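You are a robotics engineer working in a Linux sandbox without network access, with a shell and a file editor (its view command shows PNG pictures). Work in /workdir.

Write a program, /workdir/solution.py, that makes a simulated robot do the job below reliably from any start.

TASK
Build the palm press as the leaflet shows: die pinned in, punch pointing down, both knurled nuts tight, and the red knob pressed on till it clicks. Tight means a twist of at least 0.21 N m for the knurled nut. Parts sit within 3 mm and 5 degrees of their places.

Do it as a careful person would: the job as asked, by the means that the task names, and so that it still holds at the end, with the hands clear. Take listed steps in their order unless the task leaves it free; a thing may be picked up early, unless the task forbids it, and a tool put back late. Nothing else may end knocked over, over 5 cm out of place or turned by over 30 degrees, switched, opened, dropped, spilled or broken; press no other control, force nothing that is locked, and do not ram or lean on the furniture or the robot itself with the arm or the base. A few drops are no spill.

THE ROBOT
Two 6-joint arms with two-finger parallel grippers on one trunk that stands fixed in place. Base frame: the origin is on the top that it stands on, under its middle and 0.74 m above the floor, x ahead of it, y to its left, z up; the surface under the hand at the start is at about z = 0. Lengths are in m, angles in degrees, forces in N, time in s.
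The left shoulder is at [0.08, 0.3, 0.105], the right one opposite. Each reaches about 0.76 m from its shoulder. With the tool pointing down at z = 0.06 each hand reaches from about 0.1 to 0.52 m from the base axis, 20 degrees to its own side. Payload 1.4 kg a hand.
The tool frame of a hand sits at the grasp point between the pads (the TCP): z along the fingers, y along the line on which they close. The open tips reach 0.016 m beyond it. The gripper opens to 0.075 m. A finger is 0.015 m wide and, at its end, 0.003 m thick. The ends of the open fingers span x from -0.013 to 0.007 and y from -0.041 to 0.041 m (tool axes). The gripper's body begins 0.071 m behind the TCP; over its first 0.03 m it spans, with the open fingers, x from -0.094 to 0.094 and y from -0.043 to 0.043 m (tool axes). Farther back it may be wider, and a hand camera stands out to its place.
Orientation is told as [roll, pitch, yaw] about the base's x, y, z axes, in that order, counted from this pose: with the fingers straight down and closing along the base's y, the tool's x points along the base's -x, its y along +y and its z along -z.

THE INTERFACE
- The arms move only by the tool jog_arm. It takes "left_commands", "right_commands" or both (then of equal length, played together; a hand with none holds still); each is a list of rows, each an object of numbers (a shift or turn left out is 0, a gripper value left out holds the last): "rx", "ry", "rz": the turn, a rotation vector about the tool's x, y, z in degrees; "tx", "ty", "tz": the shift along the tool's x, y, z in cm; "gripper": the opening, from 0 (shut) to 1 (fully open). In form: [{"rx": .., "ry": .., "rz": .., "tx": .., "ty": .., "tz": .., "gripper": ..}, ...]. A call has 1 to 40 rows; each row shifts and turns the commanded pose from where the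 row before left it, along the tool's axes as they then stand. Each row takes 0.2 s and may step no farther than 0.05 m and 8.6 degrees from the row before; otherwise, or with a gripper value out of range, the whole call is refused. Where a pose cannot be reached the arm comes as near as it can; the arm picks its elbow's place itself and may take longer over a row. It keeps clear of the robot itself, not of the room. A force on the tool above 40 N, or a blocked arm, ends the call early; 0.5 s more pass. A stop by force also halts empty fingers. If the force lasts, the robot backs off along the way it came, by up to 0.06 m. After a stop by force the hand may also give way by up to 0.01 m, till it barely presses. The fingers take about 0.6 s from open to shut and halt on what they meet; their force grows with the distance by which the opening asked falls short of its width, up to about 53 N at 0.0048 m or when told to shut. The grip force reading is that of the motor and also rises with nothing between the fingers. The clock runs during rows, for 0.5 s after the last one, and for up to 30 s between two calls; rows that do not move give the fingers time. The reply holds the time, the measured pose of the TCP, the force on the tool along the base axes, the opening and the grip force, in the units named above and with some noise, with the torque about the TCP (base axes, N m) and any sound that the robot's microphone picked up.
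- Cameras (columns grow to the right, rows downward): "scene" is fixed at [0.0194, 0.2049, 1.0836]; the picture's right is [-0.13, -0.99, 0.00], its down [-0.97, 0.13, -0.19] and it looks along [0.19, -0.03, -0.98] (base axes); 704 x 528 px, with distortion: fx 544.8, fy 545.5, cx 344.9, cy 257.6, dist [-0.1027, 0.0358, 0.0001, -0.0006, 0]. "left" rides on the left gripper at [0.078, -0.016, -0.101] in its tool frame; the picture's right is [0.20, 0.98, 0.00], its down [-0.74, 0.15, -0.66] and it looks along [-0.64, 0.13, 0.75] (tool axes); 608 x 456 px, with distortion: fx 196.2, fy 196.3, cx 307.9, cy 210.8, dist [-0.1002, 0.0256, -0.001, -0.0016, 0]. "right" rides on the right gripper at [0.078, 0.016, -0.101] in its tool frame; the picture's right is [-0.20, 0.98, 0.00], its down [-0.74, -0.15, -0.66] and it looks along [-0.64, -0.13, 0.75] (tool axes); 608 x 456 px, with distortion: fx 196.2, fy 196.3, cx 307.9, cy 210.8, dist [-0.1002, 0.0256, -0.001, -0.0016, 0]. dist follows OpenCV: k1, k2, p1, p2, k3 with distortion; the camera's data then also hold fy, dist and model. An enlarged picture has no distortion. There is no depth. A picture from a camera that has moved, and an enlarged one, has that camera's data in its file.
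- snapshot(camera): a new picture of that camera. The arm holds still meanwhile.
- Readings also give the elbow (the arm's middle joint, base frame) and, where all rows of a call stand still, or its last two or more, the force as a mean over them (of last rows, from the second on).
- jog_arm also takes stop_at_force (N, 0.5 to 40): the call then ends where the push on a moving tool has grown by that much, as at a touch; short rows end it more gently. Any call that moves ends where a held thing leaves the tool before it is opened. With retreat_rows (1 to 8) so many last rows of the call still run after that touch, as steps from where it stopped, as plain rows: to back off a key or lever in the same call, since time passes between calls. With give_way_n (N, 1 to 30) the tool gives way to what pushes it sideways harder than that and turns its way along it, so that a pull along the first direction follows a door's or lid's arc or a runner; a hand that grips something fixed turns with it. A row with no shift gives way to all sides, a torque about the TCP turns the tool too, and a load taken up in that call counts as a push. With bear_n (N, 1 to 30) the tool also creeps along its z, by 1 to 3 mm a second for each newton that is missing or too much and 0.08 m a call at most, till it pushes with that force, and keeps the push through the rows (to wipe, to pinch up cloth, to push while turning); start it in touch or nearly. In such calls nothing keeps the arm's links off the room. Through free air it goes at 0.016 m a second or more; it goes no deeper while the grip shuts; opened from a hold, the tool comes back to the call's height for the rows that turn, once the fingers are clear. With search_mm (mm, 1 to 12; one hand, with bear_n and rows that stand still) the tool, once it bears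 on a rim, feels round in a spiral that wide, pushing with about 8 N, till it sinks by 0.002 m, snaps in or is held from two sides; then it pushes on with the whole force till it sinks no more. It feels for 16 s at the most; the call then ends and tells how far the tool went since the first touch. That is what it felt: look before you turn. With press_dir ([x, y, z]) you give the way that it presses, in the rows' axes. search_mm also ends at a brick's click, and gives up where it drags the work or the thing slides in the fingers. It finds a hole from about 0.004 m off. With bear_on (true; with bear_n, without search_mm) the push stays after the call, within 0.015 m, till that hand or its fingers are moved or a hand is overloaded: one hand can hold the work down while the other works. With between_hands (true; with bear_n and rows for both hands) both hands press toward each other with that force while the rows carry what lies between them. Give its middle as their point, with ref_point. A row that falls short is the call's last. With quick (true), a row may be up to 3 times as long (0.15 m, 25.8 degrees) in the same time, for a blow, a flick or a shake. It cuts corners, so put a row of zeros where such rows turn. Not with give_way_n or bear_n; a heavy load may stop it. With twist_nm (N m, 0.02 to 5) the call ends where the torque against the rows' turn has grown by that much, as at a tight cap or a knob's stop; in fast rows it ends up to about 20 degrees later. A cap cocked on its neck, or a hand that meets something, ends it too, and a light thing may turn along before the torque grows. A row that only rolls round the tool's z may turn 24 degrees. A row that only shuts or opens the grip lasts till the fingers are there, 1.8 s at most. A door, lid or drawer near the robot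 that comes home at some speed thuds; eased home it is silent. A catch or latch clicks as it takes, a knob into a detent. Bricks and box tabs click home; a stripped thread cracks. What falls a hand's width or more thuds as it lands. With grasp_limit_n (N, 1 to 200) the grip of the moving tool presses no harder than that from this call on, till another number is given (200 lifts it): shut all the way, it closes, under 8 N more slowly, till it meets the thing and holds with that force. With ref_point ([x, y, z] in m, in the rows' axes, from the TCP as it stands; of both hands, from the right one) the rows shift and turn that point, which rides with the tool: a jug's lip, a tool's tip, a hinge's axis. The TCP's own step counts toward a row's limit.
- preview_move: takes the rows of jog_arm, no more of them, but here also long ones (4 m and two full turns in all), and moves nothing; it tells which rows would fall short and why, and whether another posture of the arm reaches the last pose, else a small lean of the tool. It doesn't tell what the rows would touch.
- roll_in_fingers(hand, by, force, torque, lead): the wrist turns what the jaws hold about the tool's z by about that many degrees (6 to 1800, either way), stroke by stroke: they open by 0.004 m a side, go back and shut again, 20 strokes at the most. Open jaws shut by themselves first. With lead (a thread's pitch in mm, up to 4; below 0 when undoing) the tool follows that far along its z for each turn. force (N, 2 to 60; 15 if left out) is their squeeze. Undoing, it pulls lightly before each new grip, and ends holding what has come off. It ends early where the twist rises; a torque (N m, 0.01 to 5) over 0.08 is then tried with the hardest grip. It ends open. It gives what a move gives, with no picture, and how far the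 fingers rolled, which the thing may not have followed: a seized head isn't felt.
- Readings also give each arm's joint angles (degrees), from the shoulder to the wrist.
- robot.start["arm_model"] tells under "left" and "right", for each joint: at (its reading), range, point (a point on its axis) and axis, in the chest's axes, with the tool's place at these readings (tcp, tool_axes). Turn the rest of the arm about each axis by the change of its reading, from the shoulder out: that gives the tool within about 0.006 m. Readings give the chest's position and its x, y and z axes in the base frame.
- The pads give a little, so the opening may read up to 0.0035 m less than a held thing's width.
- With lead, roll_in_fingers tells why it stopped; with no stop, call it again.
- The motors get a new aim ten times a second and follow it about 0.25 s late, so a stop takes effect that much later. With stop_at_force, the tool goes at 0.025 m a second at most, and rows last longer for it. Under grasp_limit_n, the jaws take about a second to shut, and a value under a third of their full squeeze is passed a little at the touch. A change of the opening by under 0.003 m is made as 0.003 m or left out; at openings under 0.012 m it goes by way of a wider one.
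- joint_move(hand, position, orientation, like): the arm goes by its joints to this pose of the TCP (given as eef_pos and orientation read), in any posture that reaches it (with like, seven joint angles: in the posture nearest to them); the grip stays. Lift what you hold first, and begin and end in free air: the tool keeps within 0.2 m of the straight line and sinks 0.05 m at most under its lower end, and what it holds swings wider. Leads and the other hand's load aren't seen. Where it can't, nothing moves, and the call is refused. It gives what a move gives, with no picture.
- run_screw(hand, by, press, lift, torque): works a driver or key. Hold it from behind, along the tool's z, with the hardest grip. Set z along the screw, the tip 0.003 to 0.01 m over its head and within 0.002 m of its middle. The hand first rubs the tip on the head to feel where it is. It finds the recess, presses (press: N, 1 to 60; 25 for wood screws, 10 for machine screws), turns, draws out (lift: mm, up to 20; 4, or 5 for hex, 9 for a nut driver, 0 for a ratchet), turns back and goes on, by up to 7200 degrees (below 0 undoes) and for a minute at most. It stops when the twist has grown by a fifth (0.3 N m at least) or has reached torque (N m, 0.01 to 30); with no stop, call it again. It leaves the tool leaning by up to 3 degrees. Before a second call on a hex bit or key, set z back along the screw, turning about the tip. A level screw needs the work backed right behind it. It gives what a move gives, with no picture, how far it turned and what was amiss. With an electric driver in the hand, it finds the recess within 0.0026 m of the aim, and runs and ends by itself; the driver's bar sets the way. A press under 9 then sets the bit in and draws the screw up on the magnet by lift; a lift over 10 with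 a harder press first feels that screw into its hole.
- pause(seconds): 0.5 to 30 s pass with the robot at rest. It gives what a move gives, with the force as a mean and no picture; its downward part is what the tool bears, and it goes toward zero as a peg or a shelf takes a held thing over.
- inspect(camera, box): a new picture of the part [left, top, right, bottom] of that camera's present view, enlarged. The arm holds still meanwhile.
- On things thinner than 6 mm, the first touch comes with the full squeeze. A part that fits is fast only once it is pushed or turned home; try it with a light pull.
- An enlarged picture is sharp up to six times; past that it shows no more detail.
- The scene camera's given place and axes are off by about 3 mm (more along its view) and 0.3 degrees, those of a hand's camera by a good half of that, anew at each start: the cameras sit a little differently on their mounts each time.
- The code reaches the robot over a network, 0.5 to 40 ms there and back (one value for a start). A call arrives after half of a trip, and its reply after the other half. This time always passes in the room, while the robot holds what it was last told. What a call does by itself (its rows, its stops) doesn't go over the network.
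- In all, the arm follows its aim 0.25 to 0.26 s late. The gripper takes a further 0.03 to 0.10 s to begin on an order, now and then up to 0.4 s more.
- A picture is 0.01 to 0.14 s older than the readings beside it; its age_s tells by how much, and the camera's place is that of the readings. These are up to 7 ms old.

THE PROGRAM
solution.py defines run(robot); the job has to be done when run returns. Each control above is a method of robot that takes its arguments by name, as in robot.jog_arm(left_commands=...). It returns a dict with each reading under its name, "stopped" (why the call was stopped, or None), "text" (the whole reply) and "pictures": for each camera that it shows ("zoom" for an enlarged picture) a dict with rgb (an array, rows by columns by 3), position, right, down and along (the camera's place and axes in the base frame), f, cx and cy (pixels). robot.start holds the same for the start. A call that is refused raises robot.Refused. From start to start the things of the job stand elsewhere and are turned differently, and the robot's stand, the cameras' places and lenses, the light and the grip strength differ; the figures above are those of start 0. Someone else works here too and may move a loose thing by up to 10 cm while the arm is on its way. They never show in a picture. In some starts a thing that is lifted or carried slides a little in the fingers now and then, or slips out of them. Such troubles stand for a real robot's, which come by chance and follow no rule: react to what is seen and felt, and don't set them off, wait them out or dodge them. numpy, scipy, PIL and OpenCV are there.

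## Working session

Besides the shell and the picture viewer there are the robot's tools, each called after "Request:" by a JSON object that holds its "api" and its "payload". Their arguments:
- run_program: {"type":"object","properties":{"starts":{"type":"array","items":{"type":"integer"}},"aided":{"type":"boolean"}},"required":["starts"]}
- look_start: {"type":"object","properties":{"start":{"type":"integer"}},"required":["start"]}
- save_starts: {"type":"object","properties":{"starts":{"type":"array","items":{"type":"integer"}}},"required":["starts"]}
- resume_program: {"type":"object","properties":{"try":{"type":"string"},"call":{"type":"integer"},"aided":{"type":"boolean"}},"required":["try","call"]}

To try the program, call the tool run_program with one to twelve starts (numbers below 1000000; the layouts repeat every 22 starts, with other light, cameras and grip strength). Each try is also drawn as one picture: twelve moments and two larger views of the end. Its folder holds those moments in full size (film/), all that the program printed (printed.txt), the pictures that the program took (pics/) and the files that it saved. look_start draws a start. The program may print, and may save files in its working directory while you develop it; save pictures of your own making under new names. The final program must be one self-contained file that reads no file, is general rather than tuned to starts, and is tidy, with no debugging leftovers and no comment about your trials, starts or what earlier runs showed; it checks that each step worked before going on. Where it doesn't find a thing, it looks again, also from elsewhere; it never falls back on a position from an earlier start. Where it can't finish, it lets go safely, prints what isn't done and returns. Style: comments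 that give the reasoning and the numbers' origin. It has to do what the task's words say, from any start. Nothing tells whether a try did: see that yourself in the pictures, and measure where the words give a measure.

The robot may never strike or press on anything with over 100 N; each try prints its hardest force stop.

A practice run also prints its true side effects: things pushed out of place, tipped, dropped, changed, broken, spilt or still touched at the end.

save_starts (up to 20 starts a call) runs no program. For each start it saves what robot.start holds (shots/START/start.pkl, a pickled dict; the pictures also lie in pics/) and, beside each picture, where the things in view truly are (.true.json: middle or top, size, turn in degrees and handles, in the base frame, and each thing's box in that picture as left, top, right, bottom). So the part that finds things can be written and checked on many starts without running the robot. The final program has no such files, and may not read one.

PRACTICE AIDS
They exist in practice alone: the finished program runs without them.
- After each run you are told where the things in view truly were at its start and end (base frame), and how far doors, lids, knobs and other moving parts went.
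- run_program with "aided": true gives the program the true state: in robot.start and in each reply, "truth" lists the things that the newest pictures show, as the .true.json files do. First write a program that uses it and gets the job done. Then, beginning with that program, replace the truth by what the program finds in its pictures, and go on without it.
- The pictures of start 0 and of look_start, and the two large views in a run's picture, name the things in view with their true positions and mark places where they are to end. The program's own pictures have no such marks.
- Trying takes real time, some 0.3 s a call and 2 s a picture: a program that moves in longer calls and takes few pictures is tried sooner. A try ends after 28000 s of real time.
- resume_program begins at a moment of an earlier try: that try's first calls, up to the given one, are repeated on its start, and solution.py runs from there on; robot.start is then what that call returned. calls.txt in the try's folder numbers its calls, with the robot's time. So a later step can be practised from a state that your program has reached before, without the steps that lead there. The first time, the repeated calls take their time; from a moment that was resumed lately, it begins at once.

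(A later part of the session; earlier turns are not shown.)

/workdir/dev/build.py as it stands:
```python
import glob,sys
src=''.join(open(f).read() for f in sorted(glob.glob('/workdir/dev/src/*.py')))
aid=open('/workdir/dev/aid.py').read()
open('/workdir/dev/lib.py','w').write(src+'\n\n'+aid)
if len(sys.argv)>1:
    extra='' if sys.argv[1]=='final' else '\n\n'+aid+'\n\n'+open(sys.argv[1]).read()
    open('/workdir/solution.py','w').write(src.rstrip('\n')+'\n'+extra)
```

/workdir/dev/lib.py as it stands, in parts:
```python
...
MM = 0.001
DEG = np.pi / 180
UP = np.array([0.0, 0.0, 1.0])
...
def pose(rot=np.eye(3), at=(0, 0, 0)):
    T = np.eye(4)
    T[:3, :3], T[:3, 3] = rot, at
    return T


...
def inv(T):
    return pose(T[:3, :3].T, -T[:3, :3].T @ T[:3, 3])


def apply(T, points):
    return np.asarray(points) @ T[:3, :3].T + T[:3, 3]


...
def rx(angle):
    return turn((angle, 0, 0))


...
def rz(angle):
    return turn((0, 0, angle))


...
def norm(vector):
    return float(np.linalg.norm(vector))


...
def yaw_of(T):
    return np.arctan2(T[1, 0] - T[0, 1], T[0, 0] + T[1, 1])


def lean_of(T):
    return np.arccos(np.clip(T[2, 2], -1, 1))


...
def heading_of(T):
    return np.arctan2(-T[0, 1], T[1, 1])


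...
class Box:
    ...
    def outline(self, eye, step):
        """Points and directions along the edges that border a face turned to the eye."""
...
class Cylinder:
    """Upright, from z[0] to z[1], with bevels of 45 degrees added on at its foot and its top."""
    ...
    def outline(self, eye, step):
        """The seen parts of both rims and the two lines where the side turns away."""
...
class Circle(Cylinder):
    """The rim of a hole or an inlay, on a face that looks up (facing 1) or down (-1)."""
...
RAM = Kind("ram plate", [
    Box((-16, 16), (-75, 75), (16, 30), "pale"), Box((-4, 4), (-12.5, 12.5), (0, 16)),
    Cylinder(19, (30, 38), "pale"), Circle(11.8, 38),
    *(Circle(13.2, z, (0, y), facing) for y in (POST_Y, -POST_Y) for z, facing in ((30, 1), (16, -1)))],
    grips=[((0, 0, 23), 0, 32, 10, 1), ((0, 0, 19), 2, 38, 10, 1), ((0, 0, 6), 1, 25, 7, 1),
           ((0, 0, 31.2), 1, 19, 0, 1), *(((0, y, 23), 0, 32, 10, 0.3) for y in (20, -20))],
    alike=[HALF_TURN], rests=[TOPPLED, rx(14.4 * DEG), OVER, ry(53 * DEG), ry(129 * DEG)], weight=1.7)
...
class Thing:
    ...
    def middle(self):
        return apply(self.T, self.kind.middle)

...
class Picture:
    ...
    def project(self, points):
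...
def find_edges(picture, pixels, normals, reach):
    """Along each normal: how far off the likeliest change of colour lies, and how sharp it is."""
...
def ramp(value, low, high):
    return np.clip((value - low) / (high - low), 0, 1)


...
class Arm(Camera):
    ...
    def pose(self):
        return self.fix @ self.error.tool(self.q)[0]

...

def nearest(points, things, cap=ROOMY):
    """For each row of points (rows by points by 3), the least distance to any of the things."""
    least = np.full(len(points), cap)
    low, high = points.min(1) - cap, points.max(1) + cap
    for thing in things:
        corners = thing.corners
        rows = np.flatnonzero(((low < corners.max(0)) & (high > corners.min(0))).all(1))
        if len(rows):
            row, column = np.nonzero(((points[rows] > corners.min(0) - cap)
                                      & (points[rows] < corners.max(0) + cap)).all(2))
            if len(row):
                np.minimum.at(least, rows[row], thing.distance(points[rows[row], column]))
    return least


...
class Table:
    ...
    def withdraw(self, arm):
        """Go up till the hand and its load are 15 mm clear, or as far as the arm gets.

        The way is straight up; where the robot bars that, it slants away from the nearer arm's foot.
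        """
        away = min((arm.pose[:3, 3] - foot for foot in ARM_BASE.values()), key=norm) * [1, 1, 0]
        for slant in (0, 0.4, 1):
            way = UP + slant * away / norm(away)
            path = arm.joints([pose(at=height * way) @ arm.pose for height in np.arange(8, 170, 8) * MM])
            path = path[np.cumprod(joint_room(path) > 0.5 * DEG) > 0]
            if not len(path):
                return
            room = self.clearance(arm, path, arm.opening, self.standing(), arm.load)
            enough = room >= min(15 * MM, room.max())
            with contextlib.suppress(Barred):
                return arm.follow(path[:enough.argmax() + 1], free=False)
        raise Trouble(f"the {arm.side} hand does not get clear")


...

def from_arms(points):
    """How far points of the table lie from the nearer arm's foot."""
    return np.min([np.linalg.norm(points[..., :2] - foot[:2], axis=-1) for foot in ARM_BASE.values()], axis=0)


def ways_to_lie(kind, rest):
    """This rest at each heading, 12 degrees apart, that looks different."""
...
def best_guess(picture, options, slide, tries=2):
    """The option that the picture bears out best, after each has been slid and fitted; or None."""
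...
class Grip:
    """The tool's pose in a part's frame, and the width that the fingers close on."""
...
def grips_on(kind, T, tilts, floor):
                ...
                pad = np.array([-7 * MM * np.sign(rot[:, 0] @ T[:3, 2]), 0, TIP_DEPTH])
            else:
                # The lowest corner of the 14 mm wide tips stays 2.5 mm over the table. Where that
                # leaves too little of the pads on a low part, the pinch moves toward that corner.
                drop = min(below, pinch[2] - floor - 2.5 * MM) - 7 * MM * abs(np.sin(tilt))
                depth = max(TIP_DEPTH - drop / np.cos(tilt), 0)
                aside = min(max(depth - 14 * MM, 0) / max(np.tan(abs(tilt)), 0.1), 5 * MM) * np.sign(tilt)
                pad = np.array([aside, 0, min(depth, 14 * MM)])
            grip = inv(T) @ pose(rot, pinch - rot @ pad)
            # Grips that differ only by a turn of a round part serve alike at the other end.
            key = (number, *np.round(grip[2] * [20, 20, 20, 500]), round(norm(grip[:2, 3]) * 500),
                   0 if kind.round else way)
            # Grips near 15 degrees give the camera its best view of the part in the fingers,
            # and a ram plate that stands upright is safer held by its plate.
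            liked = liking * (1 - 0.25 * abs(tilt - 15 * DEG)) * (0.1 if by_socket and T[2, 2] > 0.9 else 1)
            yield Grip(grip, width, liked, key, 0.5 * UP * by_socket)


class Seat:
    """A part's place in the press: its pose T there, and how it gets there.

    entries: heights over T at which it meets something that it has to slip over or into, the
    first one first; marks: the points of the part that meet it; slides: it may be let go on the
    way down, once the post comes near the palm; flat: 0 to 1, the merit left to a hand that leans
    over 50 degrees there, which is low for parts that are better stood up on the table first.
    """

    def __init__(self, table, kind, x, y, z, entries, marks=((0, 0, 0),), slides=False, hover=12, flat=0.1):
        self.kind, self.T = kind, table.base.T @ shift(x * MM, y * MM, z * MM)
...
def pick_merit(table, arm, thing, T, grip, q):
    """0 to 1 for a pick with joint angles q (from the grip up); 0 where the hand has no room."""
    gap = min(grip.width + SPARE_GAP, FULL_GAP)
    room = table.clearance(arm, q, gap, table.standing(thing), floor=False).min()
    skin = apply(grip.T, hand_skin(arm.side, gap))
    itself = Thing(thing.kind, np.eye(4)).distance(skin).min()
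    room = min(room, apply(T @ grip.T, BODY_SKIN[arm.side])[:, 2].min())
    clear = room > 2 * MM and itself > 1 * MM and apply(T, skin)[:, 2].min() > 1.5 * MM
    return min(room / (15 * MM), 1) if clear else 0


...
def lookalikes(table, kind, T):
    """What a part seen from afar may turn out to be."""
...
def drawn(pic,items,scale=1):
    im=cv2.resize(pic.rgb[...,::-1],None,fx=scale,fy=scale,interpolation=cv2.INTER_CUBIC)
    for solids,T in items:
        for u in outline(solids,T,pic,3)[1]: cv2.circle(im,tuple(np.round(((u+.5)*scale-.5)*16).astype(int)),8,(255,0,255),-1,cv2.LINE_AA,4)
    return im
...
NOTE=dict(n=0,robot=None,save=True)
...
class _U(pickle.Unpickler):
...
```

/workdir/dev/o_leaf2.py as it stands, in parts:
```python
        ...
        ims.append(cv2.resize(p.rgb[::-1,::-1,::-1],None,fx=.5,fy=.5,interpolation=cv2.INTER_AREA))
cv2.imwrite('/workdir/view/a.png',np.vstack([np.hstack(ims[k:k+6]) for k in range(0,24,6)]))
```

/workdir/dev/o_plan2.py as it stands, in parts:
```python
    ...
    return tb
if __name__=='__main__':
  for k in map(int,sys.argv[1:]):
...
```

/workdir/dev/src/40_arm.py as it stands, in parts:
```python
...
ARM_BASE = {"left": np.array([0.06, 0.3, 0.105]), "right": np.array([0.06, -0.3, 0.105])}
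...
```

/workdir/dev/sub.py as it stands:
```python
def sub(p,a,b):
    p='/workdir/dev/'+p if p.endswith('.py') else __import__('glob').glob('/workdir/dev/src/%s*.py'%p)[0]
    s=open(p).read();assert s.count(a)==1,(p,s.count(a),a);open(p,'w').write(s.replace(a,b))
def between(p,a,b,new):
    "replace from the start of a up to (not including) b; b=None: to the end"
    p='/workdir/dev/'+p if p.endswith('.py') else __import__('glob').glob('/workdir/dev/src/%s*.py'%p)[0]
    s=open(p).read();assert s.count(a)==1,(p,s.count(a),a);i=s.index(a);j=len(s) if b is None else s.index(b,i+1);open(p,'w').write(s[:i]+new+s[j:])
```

```bash
cd /workdir/dev; python3 o_plan2.py 4 14 13 5; cat > e11.py <<'EOF'
from sub import *
sub('70','''            grip = inv(T) @ pose(rot, pinch - rot @ pad)
            # Grips that differ only by a turn of a round part serve alike at the other end.
            key = (number, *np.round(grip[2] * [20, 20, 20, 500]), round(norm(grip[:2, 3]) * 500),
                   0 if kind.round else way)
            # Grips near 15 degrees give the camera its best view of the part in the fingers,
            # and a ram plate that stands upright is safer held by its plate.
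            liked = liking * (1 - 0.25 * abs(tilt - 15 * DEG)) * (0.1 if by_socket and T[2, 2] > 0.9 else 1)
            yield Grip(grip, width, liked, key, 0.5 * UP * by_socket)
''','''            # Grips near 15 degrees give the camera its best view of the part in the fingers,
            # and a ram plate that stands upright is safer held by its plate.
            liked = liking * (1 - 0.25 * abs(tilt - 15 * DEG)) * (0.1 if by_socket and T[2, 2] > 0.9 else 1)
            pads = [(pad, liked)]
            if from_arms(pinch) < 0.12:
                # Next to an arm's foot the hand gains room by taking the part 4 mm off the pads' middle.
                along = np.cross(closing, UP)
                off = pad - 4 * MM * np.sign(along @ from_foot(pinch)) * along @ rot
                pads += [(off, 0.3 * liked)] * bool(abs(off[0]) < 5 * MM and off[2] < 14.5 * MM)
            for pad, liked in pads:
                grip = inv(T) @ pose(rot, pinch - rot @ pad)
                # Grips that differ only by a turn of a round part serve alike at the other end.
                key = (number, *np.round(grip[2] * [20, 20, 20, 500]), round(norm(grip[:2, 3]) * 500),
                       0 if kind.round else way, len(pads) > 1 and pad is pads[1][0])
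                yield Grip(grip, width, liked, key, 0.5 * UP * by_socket)
''')
sub('55','''def from_arms(points):
    """How far points of the table lie from the nearer arm's foot."""
    return np.min([np.linalg.norm(points[..., :2] - foot[:2], axis=-1) for foot in ARM_BASE.values()], axis=0)


''','')
sub('50','''def nearest(points''','''def from_foot(points):
    """The level way from the nearer arm's foot to each point."""
    return (points - np.where(points[..., 1:2] > 0, ARM_BASE["left"], ARM_BASE["right"])) * [1, 1, 0]


def from_arms(points):
    return np.linalg.norm(from_foot(points), axis=-1)


def nearest(points''')
sub('50','''        away = min((arm.pose[:3, 3] - foot for foot in ARM_BASE.values()), key=norm) * [1, 1, 0]
''','''        away = from_foot(arm.pose[:3, 3])
''')
EOF
python3 e11.py; python3 build.py;  python3 o_plan2.py 4 14 13 5; cat /tmp/l1.txt
```

```text
4 no base
14  [die pi r g0 t-29 0.091] die pi:0.63 g0 t29 ram pl:0.23 g3 t40 9s
13  colla:missing ram pl:0.33 g3 t47 4s
5  die p:missing [collar l g0 t-37 0.398] collar:0.68 g0 t20 9s
4 no base
14  die pi:0.03 g0 t-10 ram pl:0.23 g3 t40 10s
13  colla:missing ram pl:0.33 g3 t47 4s
5  die p:missing [collar l g0 t-37 0.398] collar:0.68 g0 t20 14s
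035_start110 837 838
035_start111 1802 1802
```

```bash
cd /workdir/dev; cat > e12.py <<'EOF'
from sub import *
sub('70',', len(pads) > 1 and pad is pads[1][0])',')')
sub('70','pads += [(off, 0.3 * liked)]','pads += [(off, 0.7 * liked)]')
sub('70','    return min(room / (15 * MM), 1) if clear else 0','    return np.interp(room / MM, (2, 6, 15), (0.05, 0.4, 1)) if clear else 0')
EOF
python3 e12.py; python3 build.py;  python3 o_plan2.py 14 5; cat /tmp/l1.txt; cat > o_ram.py <<'EOF'
from lib import *
import lib,glob
ENDS=[RAM.solids[1],RAM.solids[2],RAM.solids[3]]
FLIP=pose(rx(np.pi)@rz(np.pi),(0,0,46*MM))
def load(f):
    p,kind,T,truth,kw=lib._U(open(f,'rb')).load();p.smooth=cv2.GaussianBlur(p.rgb.astype(np.float32),(0,0),1.0);return p,kind,T,truth,kw
def support(p,T):
    import copy;q=copy.copy(p);q.hiders=p.hiders+[(RAM.solids[:1],T)]
    pts,pix,nrm=outline(ENDS,T,q)
    if len(pts)<5: return 0,0,0
    depth=(T[:3,3]-p.eye)@p.T[:3,2]; px=MM*p.focal[0]/depth
    off,sharp=find_edges(p,pix,nrm,max(3,round(1.2*px)))
    good=(np.abs(off)<max(0.7*px,1.2))
    return np.mean(good*ramp(sharp,1.5,6)),len(pts),np.sum(good*ramp(sharp,1.5,6))
if __name__=='__main__':
  ims=[]
  for f in sorted(glob.glob('ly/*ramplate.pkl')):
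    p,kind,T,truth,kw=load(f)
    if lean_of(T)<30*DEG or not truth or norm(np.array(truth[0]['centre'])-apply(T,kind.middle))>.03: continue
    a,b=support(p,T),support(p,T@FLIP)
    print(len(ims),f[12:-13],round(lean_of(T)/DEG),truth[0]['tilt'],'yaw diff',round((yaw_of(T)/DEG-truth[0]['yaw'])%360),round((heading_of(T)/DEG-truth[0]['yaw'])%360),'%.2f/%d  %.2f/%d'%(a[0],a[1],b[0],b[1]))
    im=cv2.resize(drawn(p,[(RAM.solids,T)]),(304,228),interpolation=cv2.INTER_AREA);cv2.putText(im,str(len(ims)),(2,14),0,.5,(0,255,255));ims.append(im)
  ims+=[ims[0]*0]*(-len(ims)%6)
  cv2.imwrite('/workdir/view/a.png',np.vstack([np.hstack(ims[k:k+6]) for k in range(0,len(ims),6)]))
EOF
python3 o_ram.py
```

```text
14  die pi:0.06 g0 t-10 ram pl:0.23 g3 t40 10s
5  die p:missing [collar l g0 t-37 0.398] collar:0.68 g0 t20 15s
035_start110 837 838
035_start111 1802 1802
035_start112 862 863
0 123_0121_guess 136 90 yaw diff 96 85 0.51/61  0.33/62
1 123_0440_lying 132 90 yaw diff 97 85 0.33/94  0.36/99
2 123_0442_lying 132 90 yaw diff 99 84 0.51/168  0.13/116
3 123_0449_guess 136 90 yaw diff 96 85 0.41/67  0.35/68
4 123_0459_guess 90 90 yaw diff 270 270 0.46/95  0.07/111
5 123_0464_guess 90 90 yaw diff 270 270 0.39/79  0.14/114
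6 123_0464_lying 90 90 yaw diff 270 270 0.36/79  0.10/113
7 123_0466_lying 90 90 yaw diff 271 270 0.57/100  0.16/142
8 123_0493_guess 90 90 yaw diff 270 270 0.33/75  0.17/89
9 123_0506_guess 56 90 yaw diff 268 269 0.42/66  0.27/66
10 123_0514_guess 90 90 yaw diff 270 270 0.58/123  0.22/110
11 123_0514_lying 43 90 yaw diff 270 270 0.34/102  0.32/111
12 123_0520_guess 90 90 yaw diff 270 270 0.47/79  0.15/114
13 123_0520_lying 90 90 yaw diff 270 270 0.49/79  0.18/114
14 123_0522_lying 90 90 yaw diff 270 270 0.55/96  0.09/138
15 123_0543_guess 90 90 yaw diff 270 270 0.63/92  0.23/108
16 123_0548_guess 91 90 yaw diff 270 270 0.85/106  0.17/111
17 123_0548_lying 91 90 yaw diff 270 270 0.87/106  0.16/111
18 123_0550_lying 91 90 yaw diff 270 270 0.89/124  0.17/129
```

```bash
cd /workdir/dev; sleep 200; cat /tmp/l1.txt; cat > o_ram2.py <<'EOF'
from o_ram import *
NOTE['save']=False; NOTE['log']=open('/dev/null','w')
class TB: 
    astray=set()
    def floor(s,p): return 0.0
for f in sorted(glob.glob('ly/*ramplate.pkl')):
    p,kind,T,truth,kw=load(f)
    if lean_of(T)<5*DEG or not truth or norm(np.array(truth[0]['centre'])-apply(T,kind.middle))>.03: continue
    if 'lying' in f and 'guess' in f: continue
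    res=[]
    for o in lookalikes(TB(),RAM,T):
        b=best_guess(p,[o],10*MM,1)
        if b: res.append((b.score,round(lean_of(b.T)/DEG),round((heading_of(b.T)/DEG-truth[0]['yaw'])%360),support(p,b.T)[0],round(lean_of(o.T)/DEG)))
    res.sort(reverse=True)
    print(f[12:-13],truth[0]['tilt'],' | '.join('%.2f L%d h%d e%.2f'%r[:4] for r in res[:4]))
EOF
python3 o_ram2.py
```

```text
035_start110 837 838
035_start111 1802 1802
035_start112 862 863
exc ValueError('Found zero norm quaternions in `quat`.')
035_start113 749 750
035_start114 918 919
035_start124 235 1180
120_0046_guess 15 1.32 L15 h270 e0.83 | 0.57 L130 h275 e0.33 | 0.56 L180 h267 e0.40 | 0.56 L180 h88 e0.35
120_0373_guess 15 1.51 L15 h271 e0.77 | 1.27 L152 h271 e0.40 | 1.04 L45 h91 e0.43 | 0.94 L37 h271 e0.41
120_0373_lying 15 1.50 L15 h271 e0.77 | 1.28 L152 h271 e0.40 | 1.04 L45 h91 e0.44 | 0.94 L37 h271 e0.40
120_0375_lying 15 1.42 L15 h90 e0.82 | 1.41 L15 h270 e0.84 | 1.20 L147 h270 e0.47 | 0.97 L91 h90 e0.40
123_0121_guess 90 1.39 L89 h270 e0.52 | 1.38 L136 h87 e0.50 | 1.30 L91 h90 e0.38 | 1.04 L132 h270 e0.16
123_0440_lying 90 1.35 L89 h270 e0.49 | 1.27 L91 h90 e0.33 | 1.16 L132 h88 e0.49 | 1.08 L46 h90 e0.19
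123_0442_lying 90 1.26 L91 h90 e0.33 | 1.20 L89 h269 e0.41 | 1.06 L50 h90 e0.14 | 1.04 L138 h270 e0.63
123_0449_guess 90 1.39 L136 h89 e0.45 | 1.37 L90 h270 e0.46 | 1.33 L91 h90 e0.37 | 1.03 L133 h270 e0.10
123_0459_guess 90 1.37 L90 h270 e0.46 | 1.22 L90 h90 e0.06 | 0.98 L41 h277 e0.26 | 0.97 L62 h270 e0.19
123_0464_guess 90 1.55 L90 h270 e0.38 | 1.51 L103 h90 e0.27 | 1.28 L90 h90 e0.17 | 0.89 L52 h270 e0.31
123_0464_lying 90 1.55 L90 h270 e0.36 | 1.52 L103 h90 e0.26 | 1.26 L90 h90 e0.19 | 0.95 L166 h269 e0.27
123_0466_lying 90 1.33 L109 h90 e0.46 | 1.27 L90 h270 e0.51 | 1.17 L90 h90 e0.16 | 1.02 L63 h270 e0.11
123_0493_guess 90 1.37 L90 h270 e0.33 | 1.27 L90 h90 e0.17 | 0.93 L153 h268 e0.38 | 0.87 L64 h270 e0.13
123_0506_guess 90 1.35 L90 h90 e0.42 | 1.33 L90 h270 e0.43 | 1.19 L53 h271 e0.38 | 1.13 L37 h92 e0.28
123_0514_guess 90 1.42 L90 h270 e0.61 | 1.33 L90 h90 e0.22 | 1.24 L46 h270 e0.44 | 1.08 L47 h90 e0.46
123_0514_lying 90 1.42 L90 h270 e0.59 | 1.34 L90 h90 e0.22 | 1.21 L46 h270 e0.43 | 1.07 L47 h90 e0.46
123_0520_guess 90 1.57 L90 h270 e0.47 | 1.40 L90 h90 e0.16 | 1.27 L90 h90 e0.11 | 0.90 L13 h89 e0.12
123_0520_lying 90 1.45 L90 h270 e0.46 | 1.40 L90 h90 e0.17 | 1.27 L90 h90 e0.12 | 0.95 L166 h269 e0.13
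123_0522_lying 90 1.54 L90 h270 e0.57 | 1.36 L90 h90 e0.10 | 1.11 L90 h90 e0.10 | 0.90 L51 h270 e0.29
123_0543_guess 90 1.60 L90 h270 e0.63 | 1.45 L90 h90 e0.23 | 1.42 L90 h90 e0.23 | 1.05 L166 h272 e0.20
123_0548_guess 90 1.25 L90 h269 e0.86 | 1.18 L88 h91 e0.19 | 1.14 L89 h90 e0.18 | 1.04 L119 h90 e0.29
123_0548_lying 90 1.25 L90 h269 e0.86 | 1.17 L88 h91 e0.17 | 1.13 L89 h90 e0.18 | 1.04 L61 h270 e0.33
123_0550_lying 90 1.10 L90 h270 e0.90 | 1.02 L89 h90 e0.16 | 0.92 L114 h84 e0.34 | 0.77 L120 h270 e0.29
124_0076_guess 90 1.47 L58 h268 e0.51 | 1.45 L91 h89 e0.60 | 1.44 L89 h269 e0.40 | 1.21 L148 h267 e0.68
```

```bash
cd /workdir/dev; cat > o_ram3.py <<'EOF'
from o_ram import *
NOTE['save']=False; NOTE['log']=open('/dev/null','w')
class TB: 
    astray=set()
    def floor(s,p): return 0.0
ims=[]
for key in ['123_0442_lying','123_0449','123_0506','124_0076']:
    f=glob.glob('ly/*%s*ramplate.pkl'%key)[0]
    p,kind,T,truth,kw=load(f)
    res=[b for o in lookalikes(TB(),RAM,T) if (b:=best_guess(p,[o],10*MM,1))]
    res.sort(key=lambda b:-b.score)
    row=[p.rgb[...,::-1].copy()]
    for b in res[:2]:
        im=drawn(p,[(RAM.solids,b.T)]);cv2.putText(im,'%.2f L%d h%d'%(b.score,round(lean_of(b.T)/DEG),round((heading_of(b.T)/DEG-truth[0]['yaw'])%360)),(2,24),0,.8,(0,255,255),2);row.append(im)
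    ims.append(np.hstack(row))
cv2.imwrite('/workdir/view/a.png',cv2.resize(np.vstack(ims),None,fx=.8,fy=.8,interpolation=cv2.INTER_AREA))
EOF
python3 o_ram3.py
```

```text
(no output)
```

View /workdir/view/a.png

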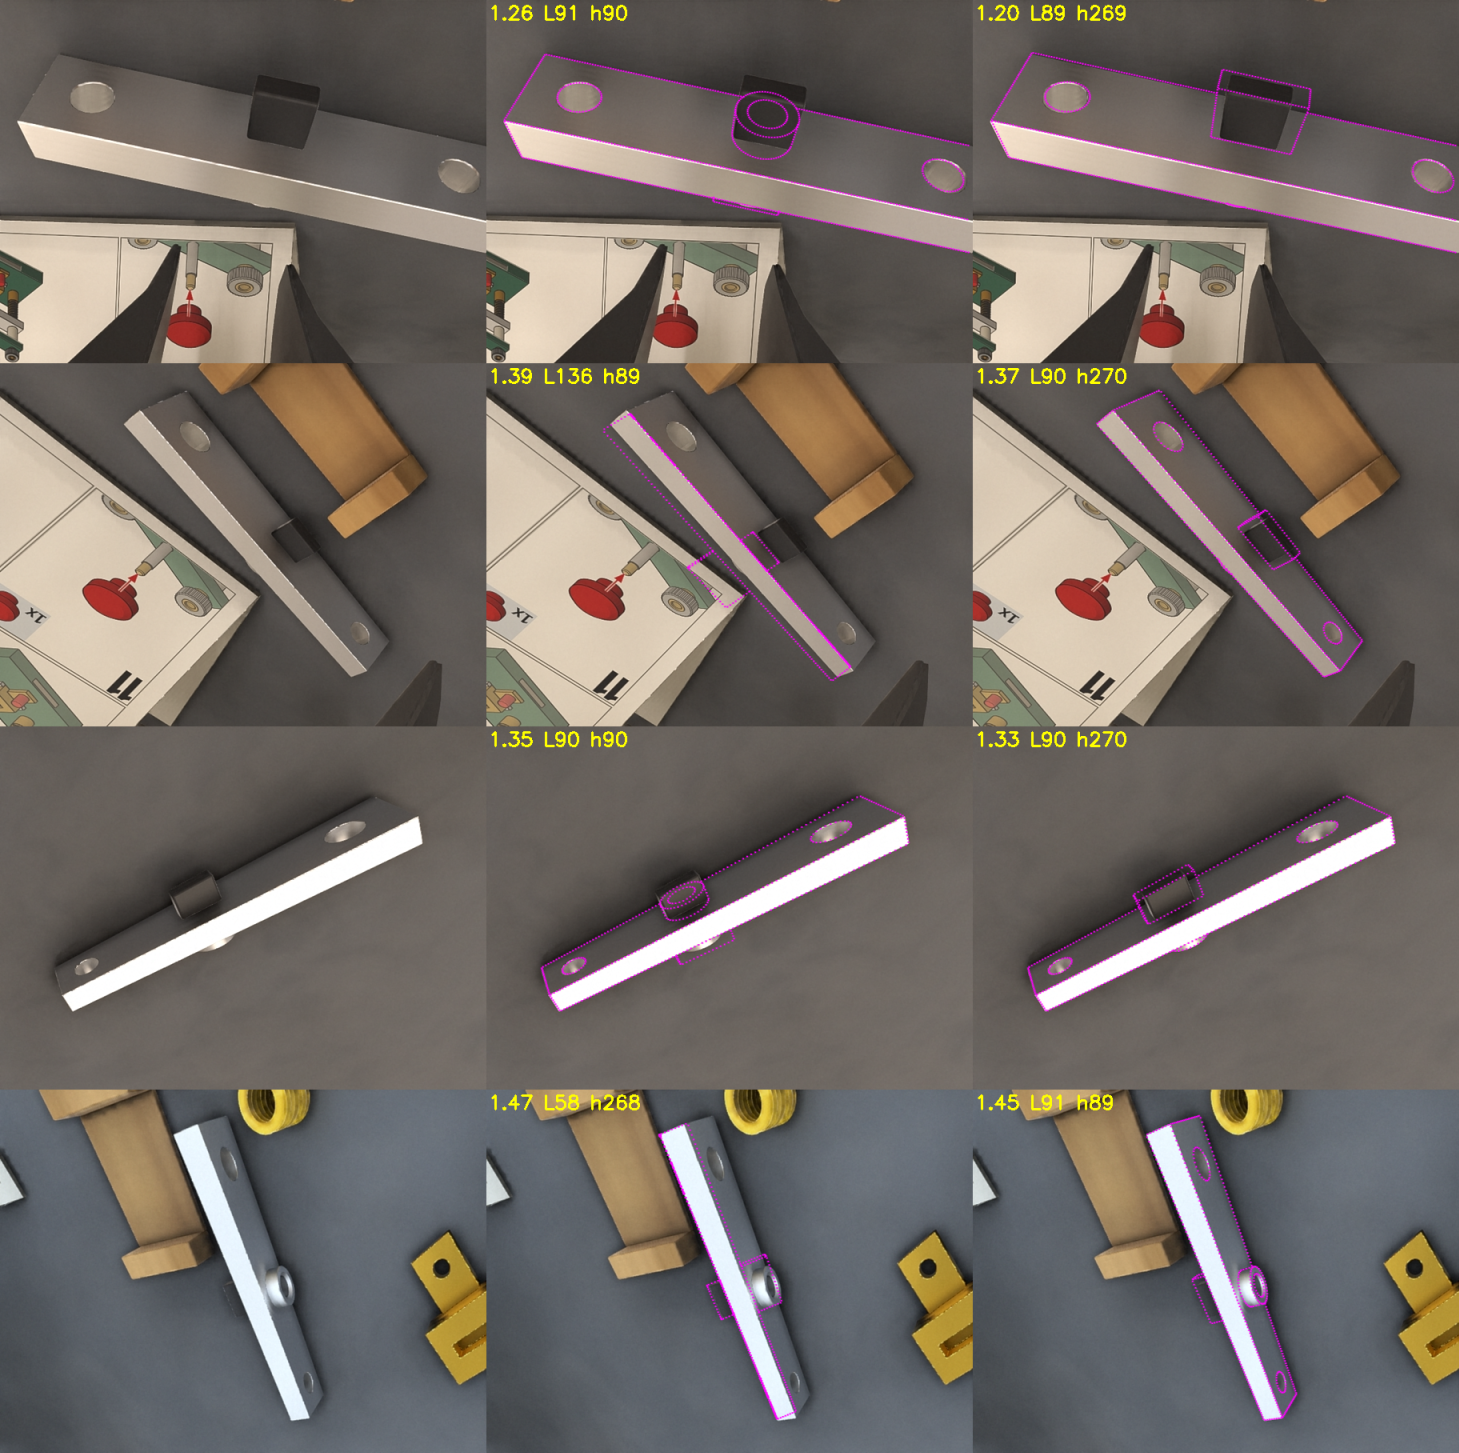

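```bash
cd /workdir/dev; cat > o_ram4.py <<'EOF'
from o_ram import *
NOTE['save']=False; NOTE['log']=open('/dev/null','w')
ims=[]
for key in ['123_0548_lying','123_0550_lying','123_0522_lying','123_0466_lying','120_0373_lying','120_0375_lying','124_0076_guess','123_0514_guess']:
    f=glob.glob('ly/*%s*ramplate.pkl'%key)[0]
    p,kind,T,truth,kw=load(f)
    c=p.project(apply(T,(0,0,.015)));s=int(28*MM*p.focal[0]/norm(p.eye-T[:3,3]))
    k=440/(2*s)
    for d in (0,1):
        im=drawn(p,[(RAM.solids,T)] if d else [],k)
        im=np.uint8(255*(im/255.)**.55)
        ims.append(cv2.getRectSubPix(im,(440,440),tuple(map(float,(c+.5)*k))))
cv2.imwrite('/workdir/view/a.png',np.vstack([np.hstack(ims[k:k+4]) for k in range(0,16,4)]))
EOF
python3 o_ram4.py
```

```text
(no output)
```

View /workdir/view/a.png

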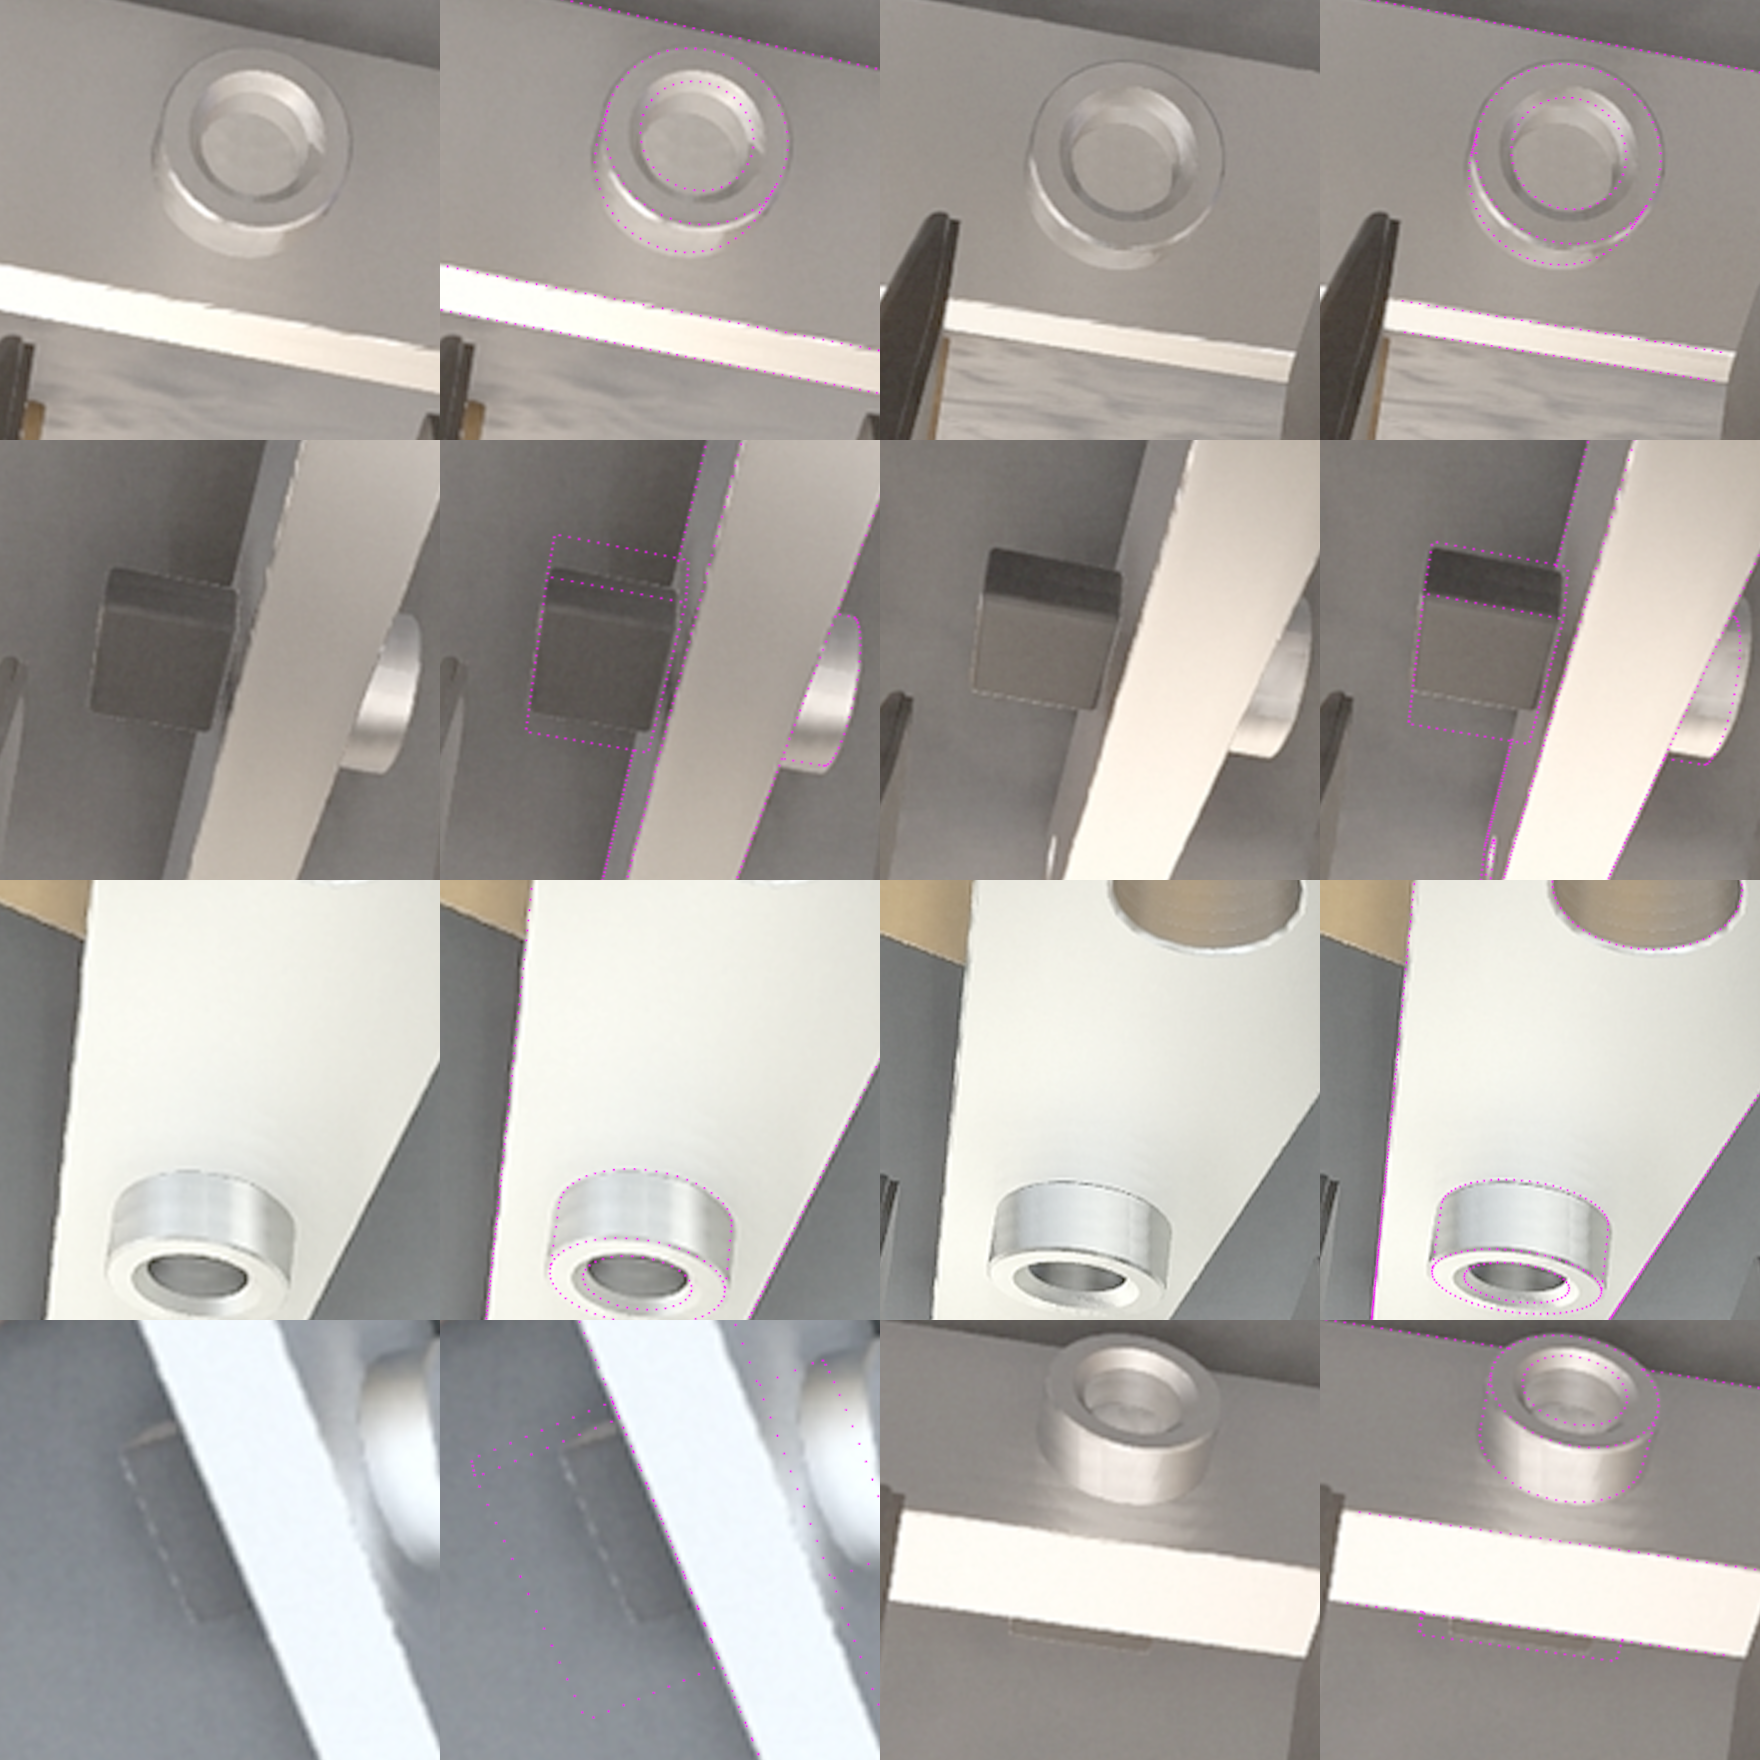

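```bash
cd /workdir/dev; cat > e13.py <<'EOF'
from sub import *
sub('25','Box((-4, 4), (-12.5, 12.5), (0, 16)),','Box((-4, 4), (-10, 10), (0, 16)),')
sub('25','Cylinder(19, (30, 38), "pale"), Circle(11.8, 38),','Cylinder(19.6, (30, 37.8), "pale"), Circle(13.6, 38),')
sub('25','((0, 0, 6), 1, 25, 7, 1),','((0, 0, 6), 1, 20, 7, 1),')
sub('25','((0, 0, 31.2), 1, 19, 0, 1)','((0, 0, 31.2), 1, 19.6, 0, 1)')
EOF
python3 e13.py; python3 build.py; grep -h -A8 "ram plate.*how=('[a-z]*', 2," ../runs/0[23]*/log.txt | grep shut | cut -c1-50; cat > o_ram2.py <<'EOF'
from o_ram import *
NOTE['save']=False; NOTE['log']=open('/dev/null','w')
class TB: 
    astray=set()
    def floor(s,p): return 0.0
def explained(p,kind,T):
    pts,pix,nrm=outline(kind.solids,T,p)
    off,sharp=find_edges(p,pix,nrm,3)
    return np.sum((np.abs(off)<1.5)&(sharp>3)),len(pts)
for f in sorted(glob.glob('ly/*ramplate.pkl')):
    p,kind,T,truth,kw=load(f)
    if lean_of(T)<5*DEG or not truth or norm(np.array(truth[0]['centre'])-apply(T,kind.middle))>.03: continue
    if 'guess' in f and os.path.exists(f.replace('guess','lying')): continue
    res=[]
    for o in lookalikes(TB(),RAM,T):
        b=best_guess(p,[o],10*MM,1)
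        if b: 
            g,n=explained(p,RAM,b.T)
            res.append((g-0.4*n,b.score,round(lean_of(b.T)/DEG),round((heading_of(b.T)/DEG-truth[0]['yaw'])%360),support(p,b.T)[0]))
    res.sort(reverse=True)
    print(f[12:-13],truth[0]['tilt'],' | '.join('%3.0f %.2f L%d h%d e%.2f'%r for r in res[:4]))
EOF
python3 o_ram2.py
```

```text
120_0046_guess 15 184 1.31 L15 h270 e0.83 |  16 0.74 L180 h78 e0.75 |  12 0.76 L180 h258 e0.61 | -22 0.57 L49 h265 e0.15
120_0373_lying 15 218 1.55 L15 h271 e0.88 | 127 1.28 L152 h271 e0.37 |  67 1.05 L45 h90 e0.44 |  49 0.92 L91 h90 e0.34
120_0375_lying 15 286 1.41 L15 h270 e0.95 | 160 1.22 L147 h270 e0.50 | 134 1.16 L33 h90 e0.21 |  89 0.82 L89 h270 e0.25
123_0121_guess 90 163 1.39 L90 h269 e0.65 | 140 1.29 L90 h90 e0.27 |  96 1.36 L136 h88 e0.54 |  60 1.15 L48 h89 e0.25
123_0440_lying 90 237 1.38 L89 h270 e0.55 | 219 1.26 L91 h90 e0.28 | 133 1.14 L132 h88 e0.41 | 121 1.06 L46 h90 e0.15
123_0442_lying 90 243 1.36 L89 h270 e0.65 | 227 1.26 L91 h90 e0.25 | 153 1.08 L50 h90 e0.22 |  99 1.08 L138 h270 e0.66
123_0449_guess 90 172 1.41 L90 h270 e0.49 | 166 1.31 L91 h90 e0.30 |  97 1.33 L136 h88 e0.46 |  60 1.06 L133 h270 e0.12
123_0459_guess 90 197 1.40 L90 h270 e0.61 | 143 1.22 L90 h90 e0.06 |  71 1.00 L152 h270 e0.62 |  44 0.87 L28 h90 e0.23
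123_0464_lying 90 175 1.57 L90 h270 e0.45 | 170 1.53 L103 h90 e0.34 | 128 1.36 L90 h90 e0.14 |  42 0.94 L166 h269 e0.26
123_0466_lying 90 255 1.51 L90 h270 e0.64 | 185 1.14 L90 h90 e0.12 | 116 1.35 L109 h90 e0.46 |  36 1.15 L69 h270 e0.18
123_0493_guess 90 170 1.40 L90 h270 e0.46 | 141 1.26 L90 h90 e0.14 |  67 1.26 L64 h271 e0.30 |  63 1.06 L116 h90 e0.26
123_0506_guess 90 151 1.41 L90 h270 e0.59 | 146 1.35 L90 h90 e0.41 |  76 1.03 L142 h270 e0.48 |  27 0.90 L180 h90 e0.35
123_0514_lying 90 273 1.47 L90 h270 e0.74 | 222 1.39 L90 h90 e0.40 | 139 1.22 L46 h270 e0.45 |  91 1.10 L141 h90 e0.55
123_0520_lying 90 182 1.59 L90 h270 e0.50 | 155 1.40 L90 h90 e0.21 | 152 1.39 L90 h90 e0.20 |  24 0.82 L12 h89 e0.11
123_0522_lying 90 221 1.56 L90 h270 e0.60 | 185 1.37 L90 h90 e0.11 | 103 1.06 L90 h90 e0.08 |  22 0.81 L15 h88 e0.09
123_0543_guess 90 198 1.61 L90 h270 e0.74 | 152 1.42 L90 h90 e0.24 | 143 1.43 L90 h90 e0.25 |  57 1.04 L165 h272 e0.19
123_0548_lying 90 265 1.27 L91 h270 e0.90 | 215 1.20 L89 h89 e0.51 | 209 1.21 L89 h90 e0.53 | 152 1.00 L120 h90 e0.36
123_0550_lying 90 262 1.16 L90 h270 e0.83 | 202 1.06 L89 h90 e0.48 | 177 1.08 L114 h90 e0.25 |  50 0.81 L62 h90 e0.35
124_0076_guess 90 196 1.50 L91 h89 e0.74 | 166 1.45 L89 h269 e0.42 | 109 1.22 L148 h268 e0.75 |  82 1.15 L32 h88 e0.30
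```

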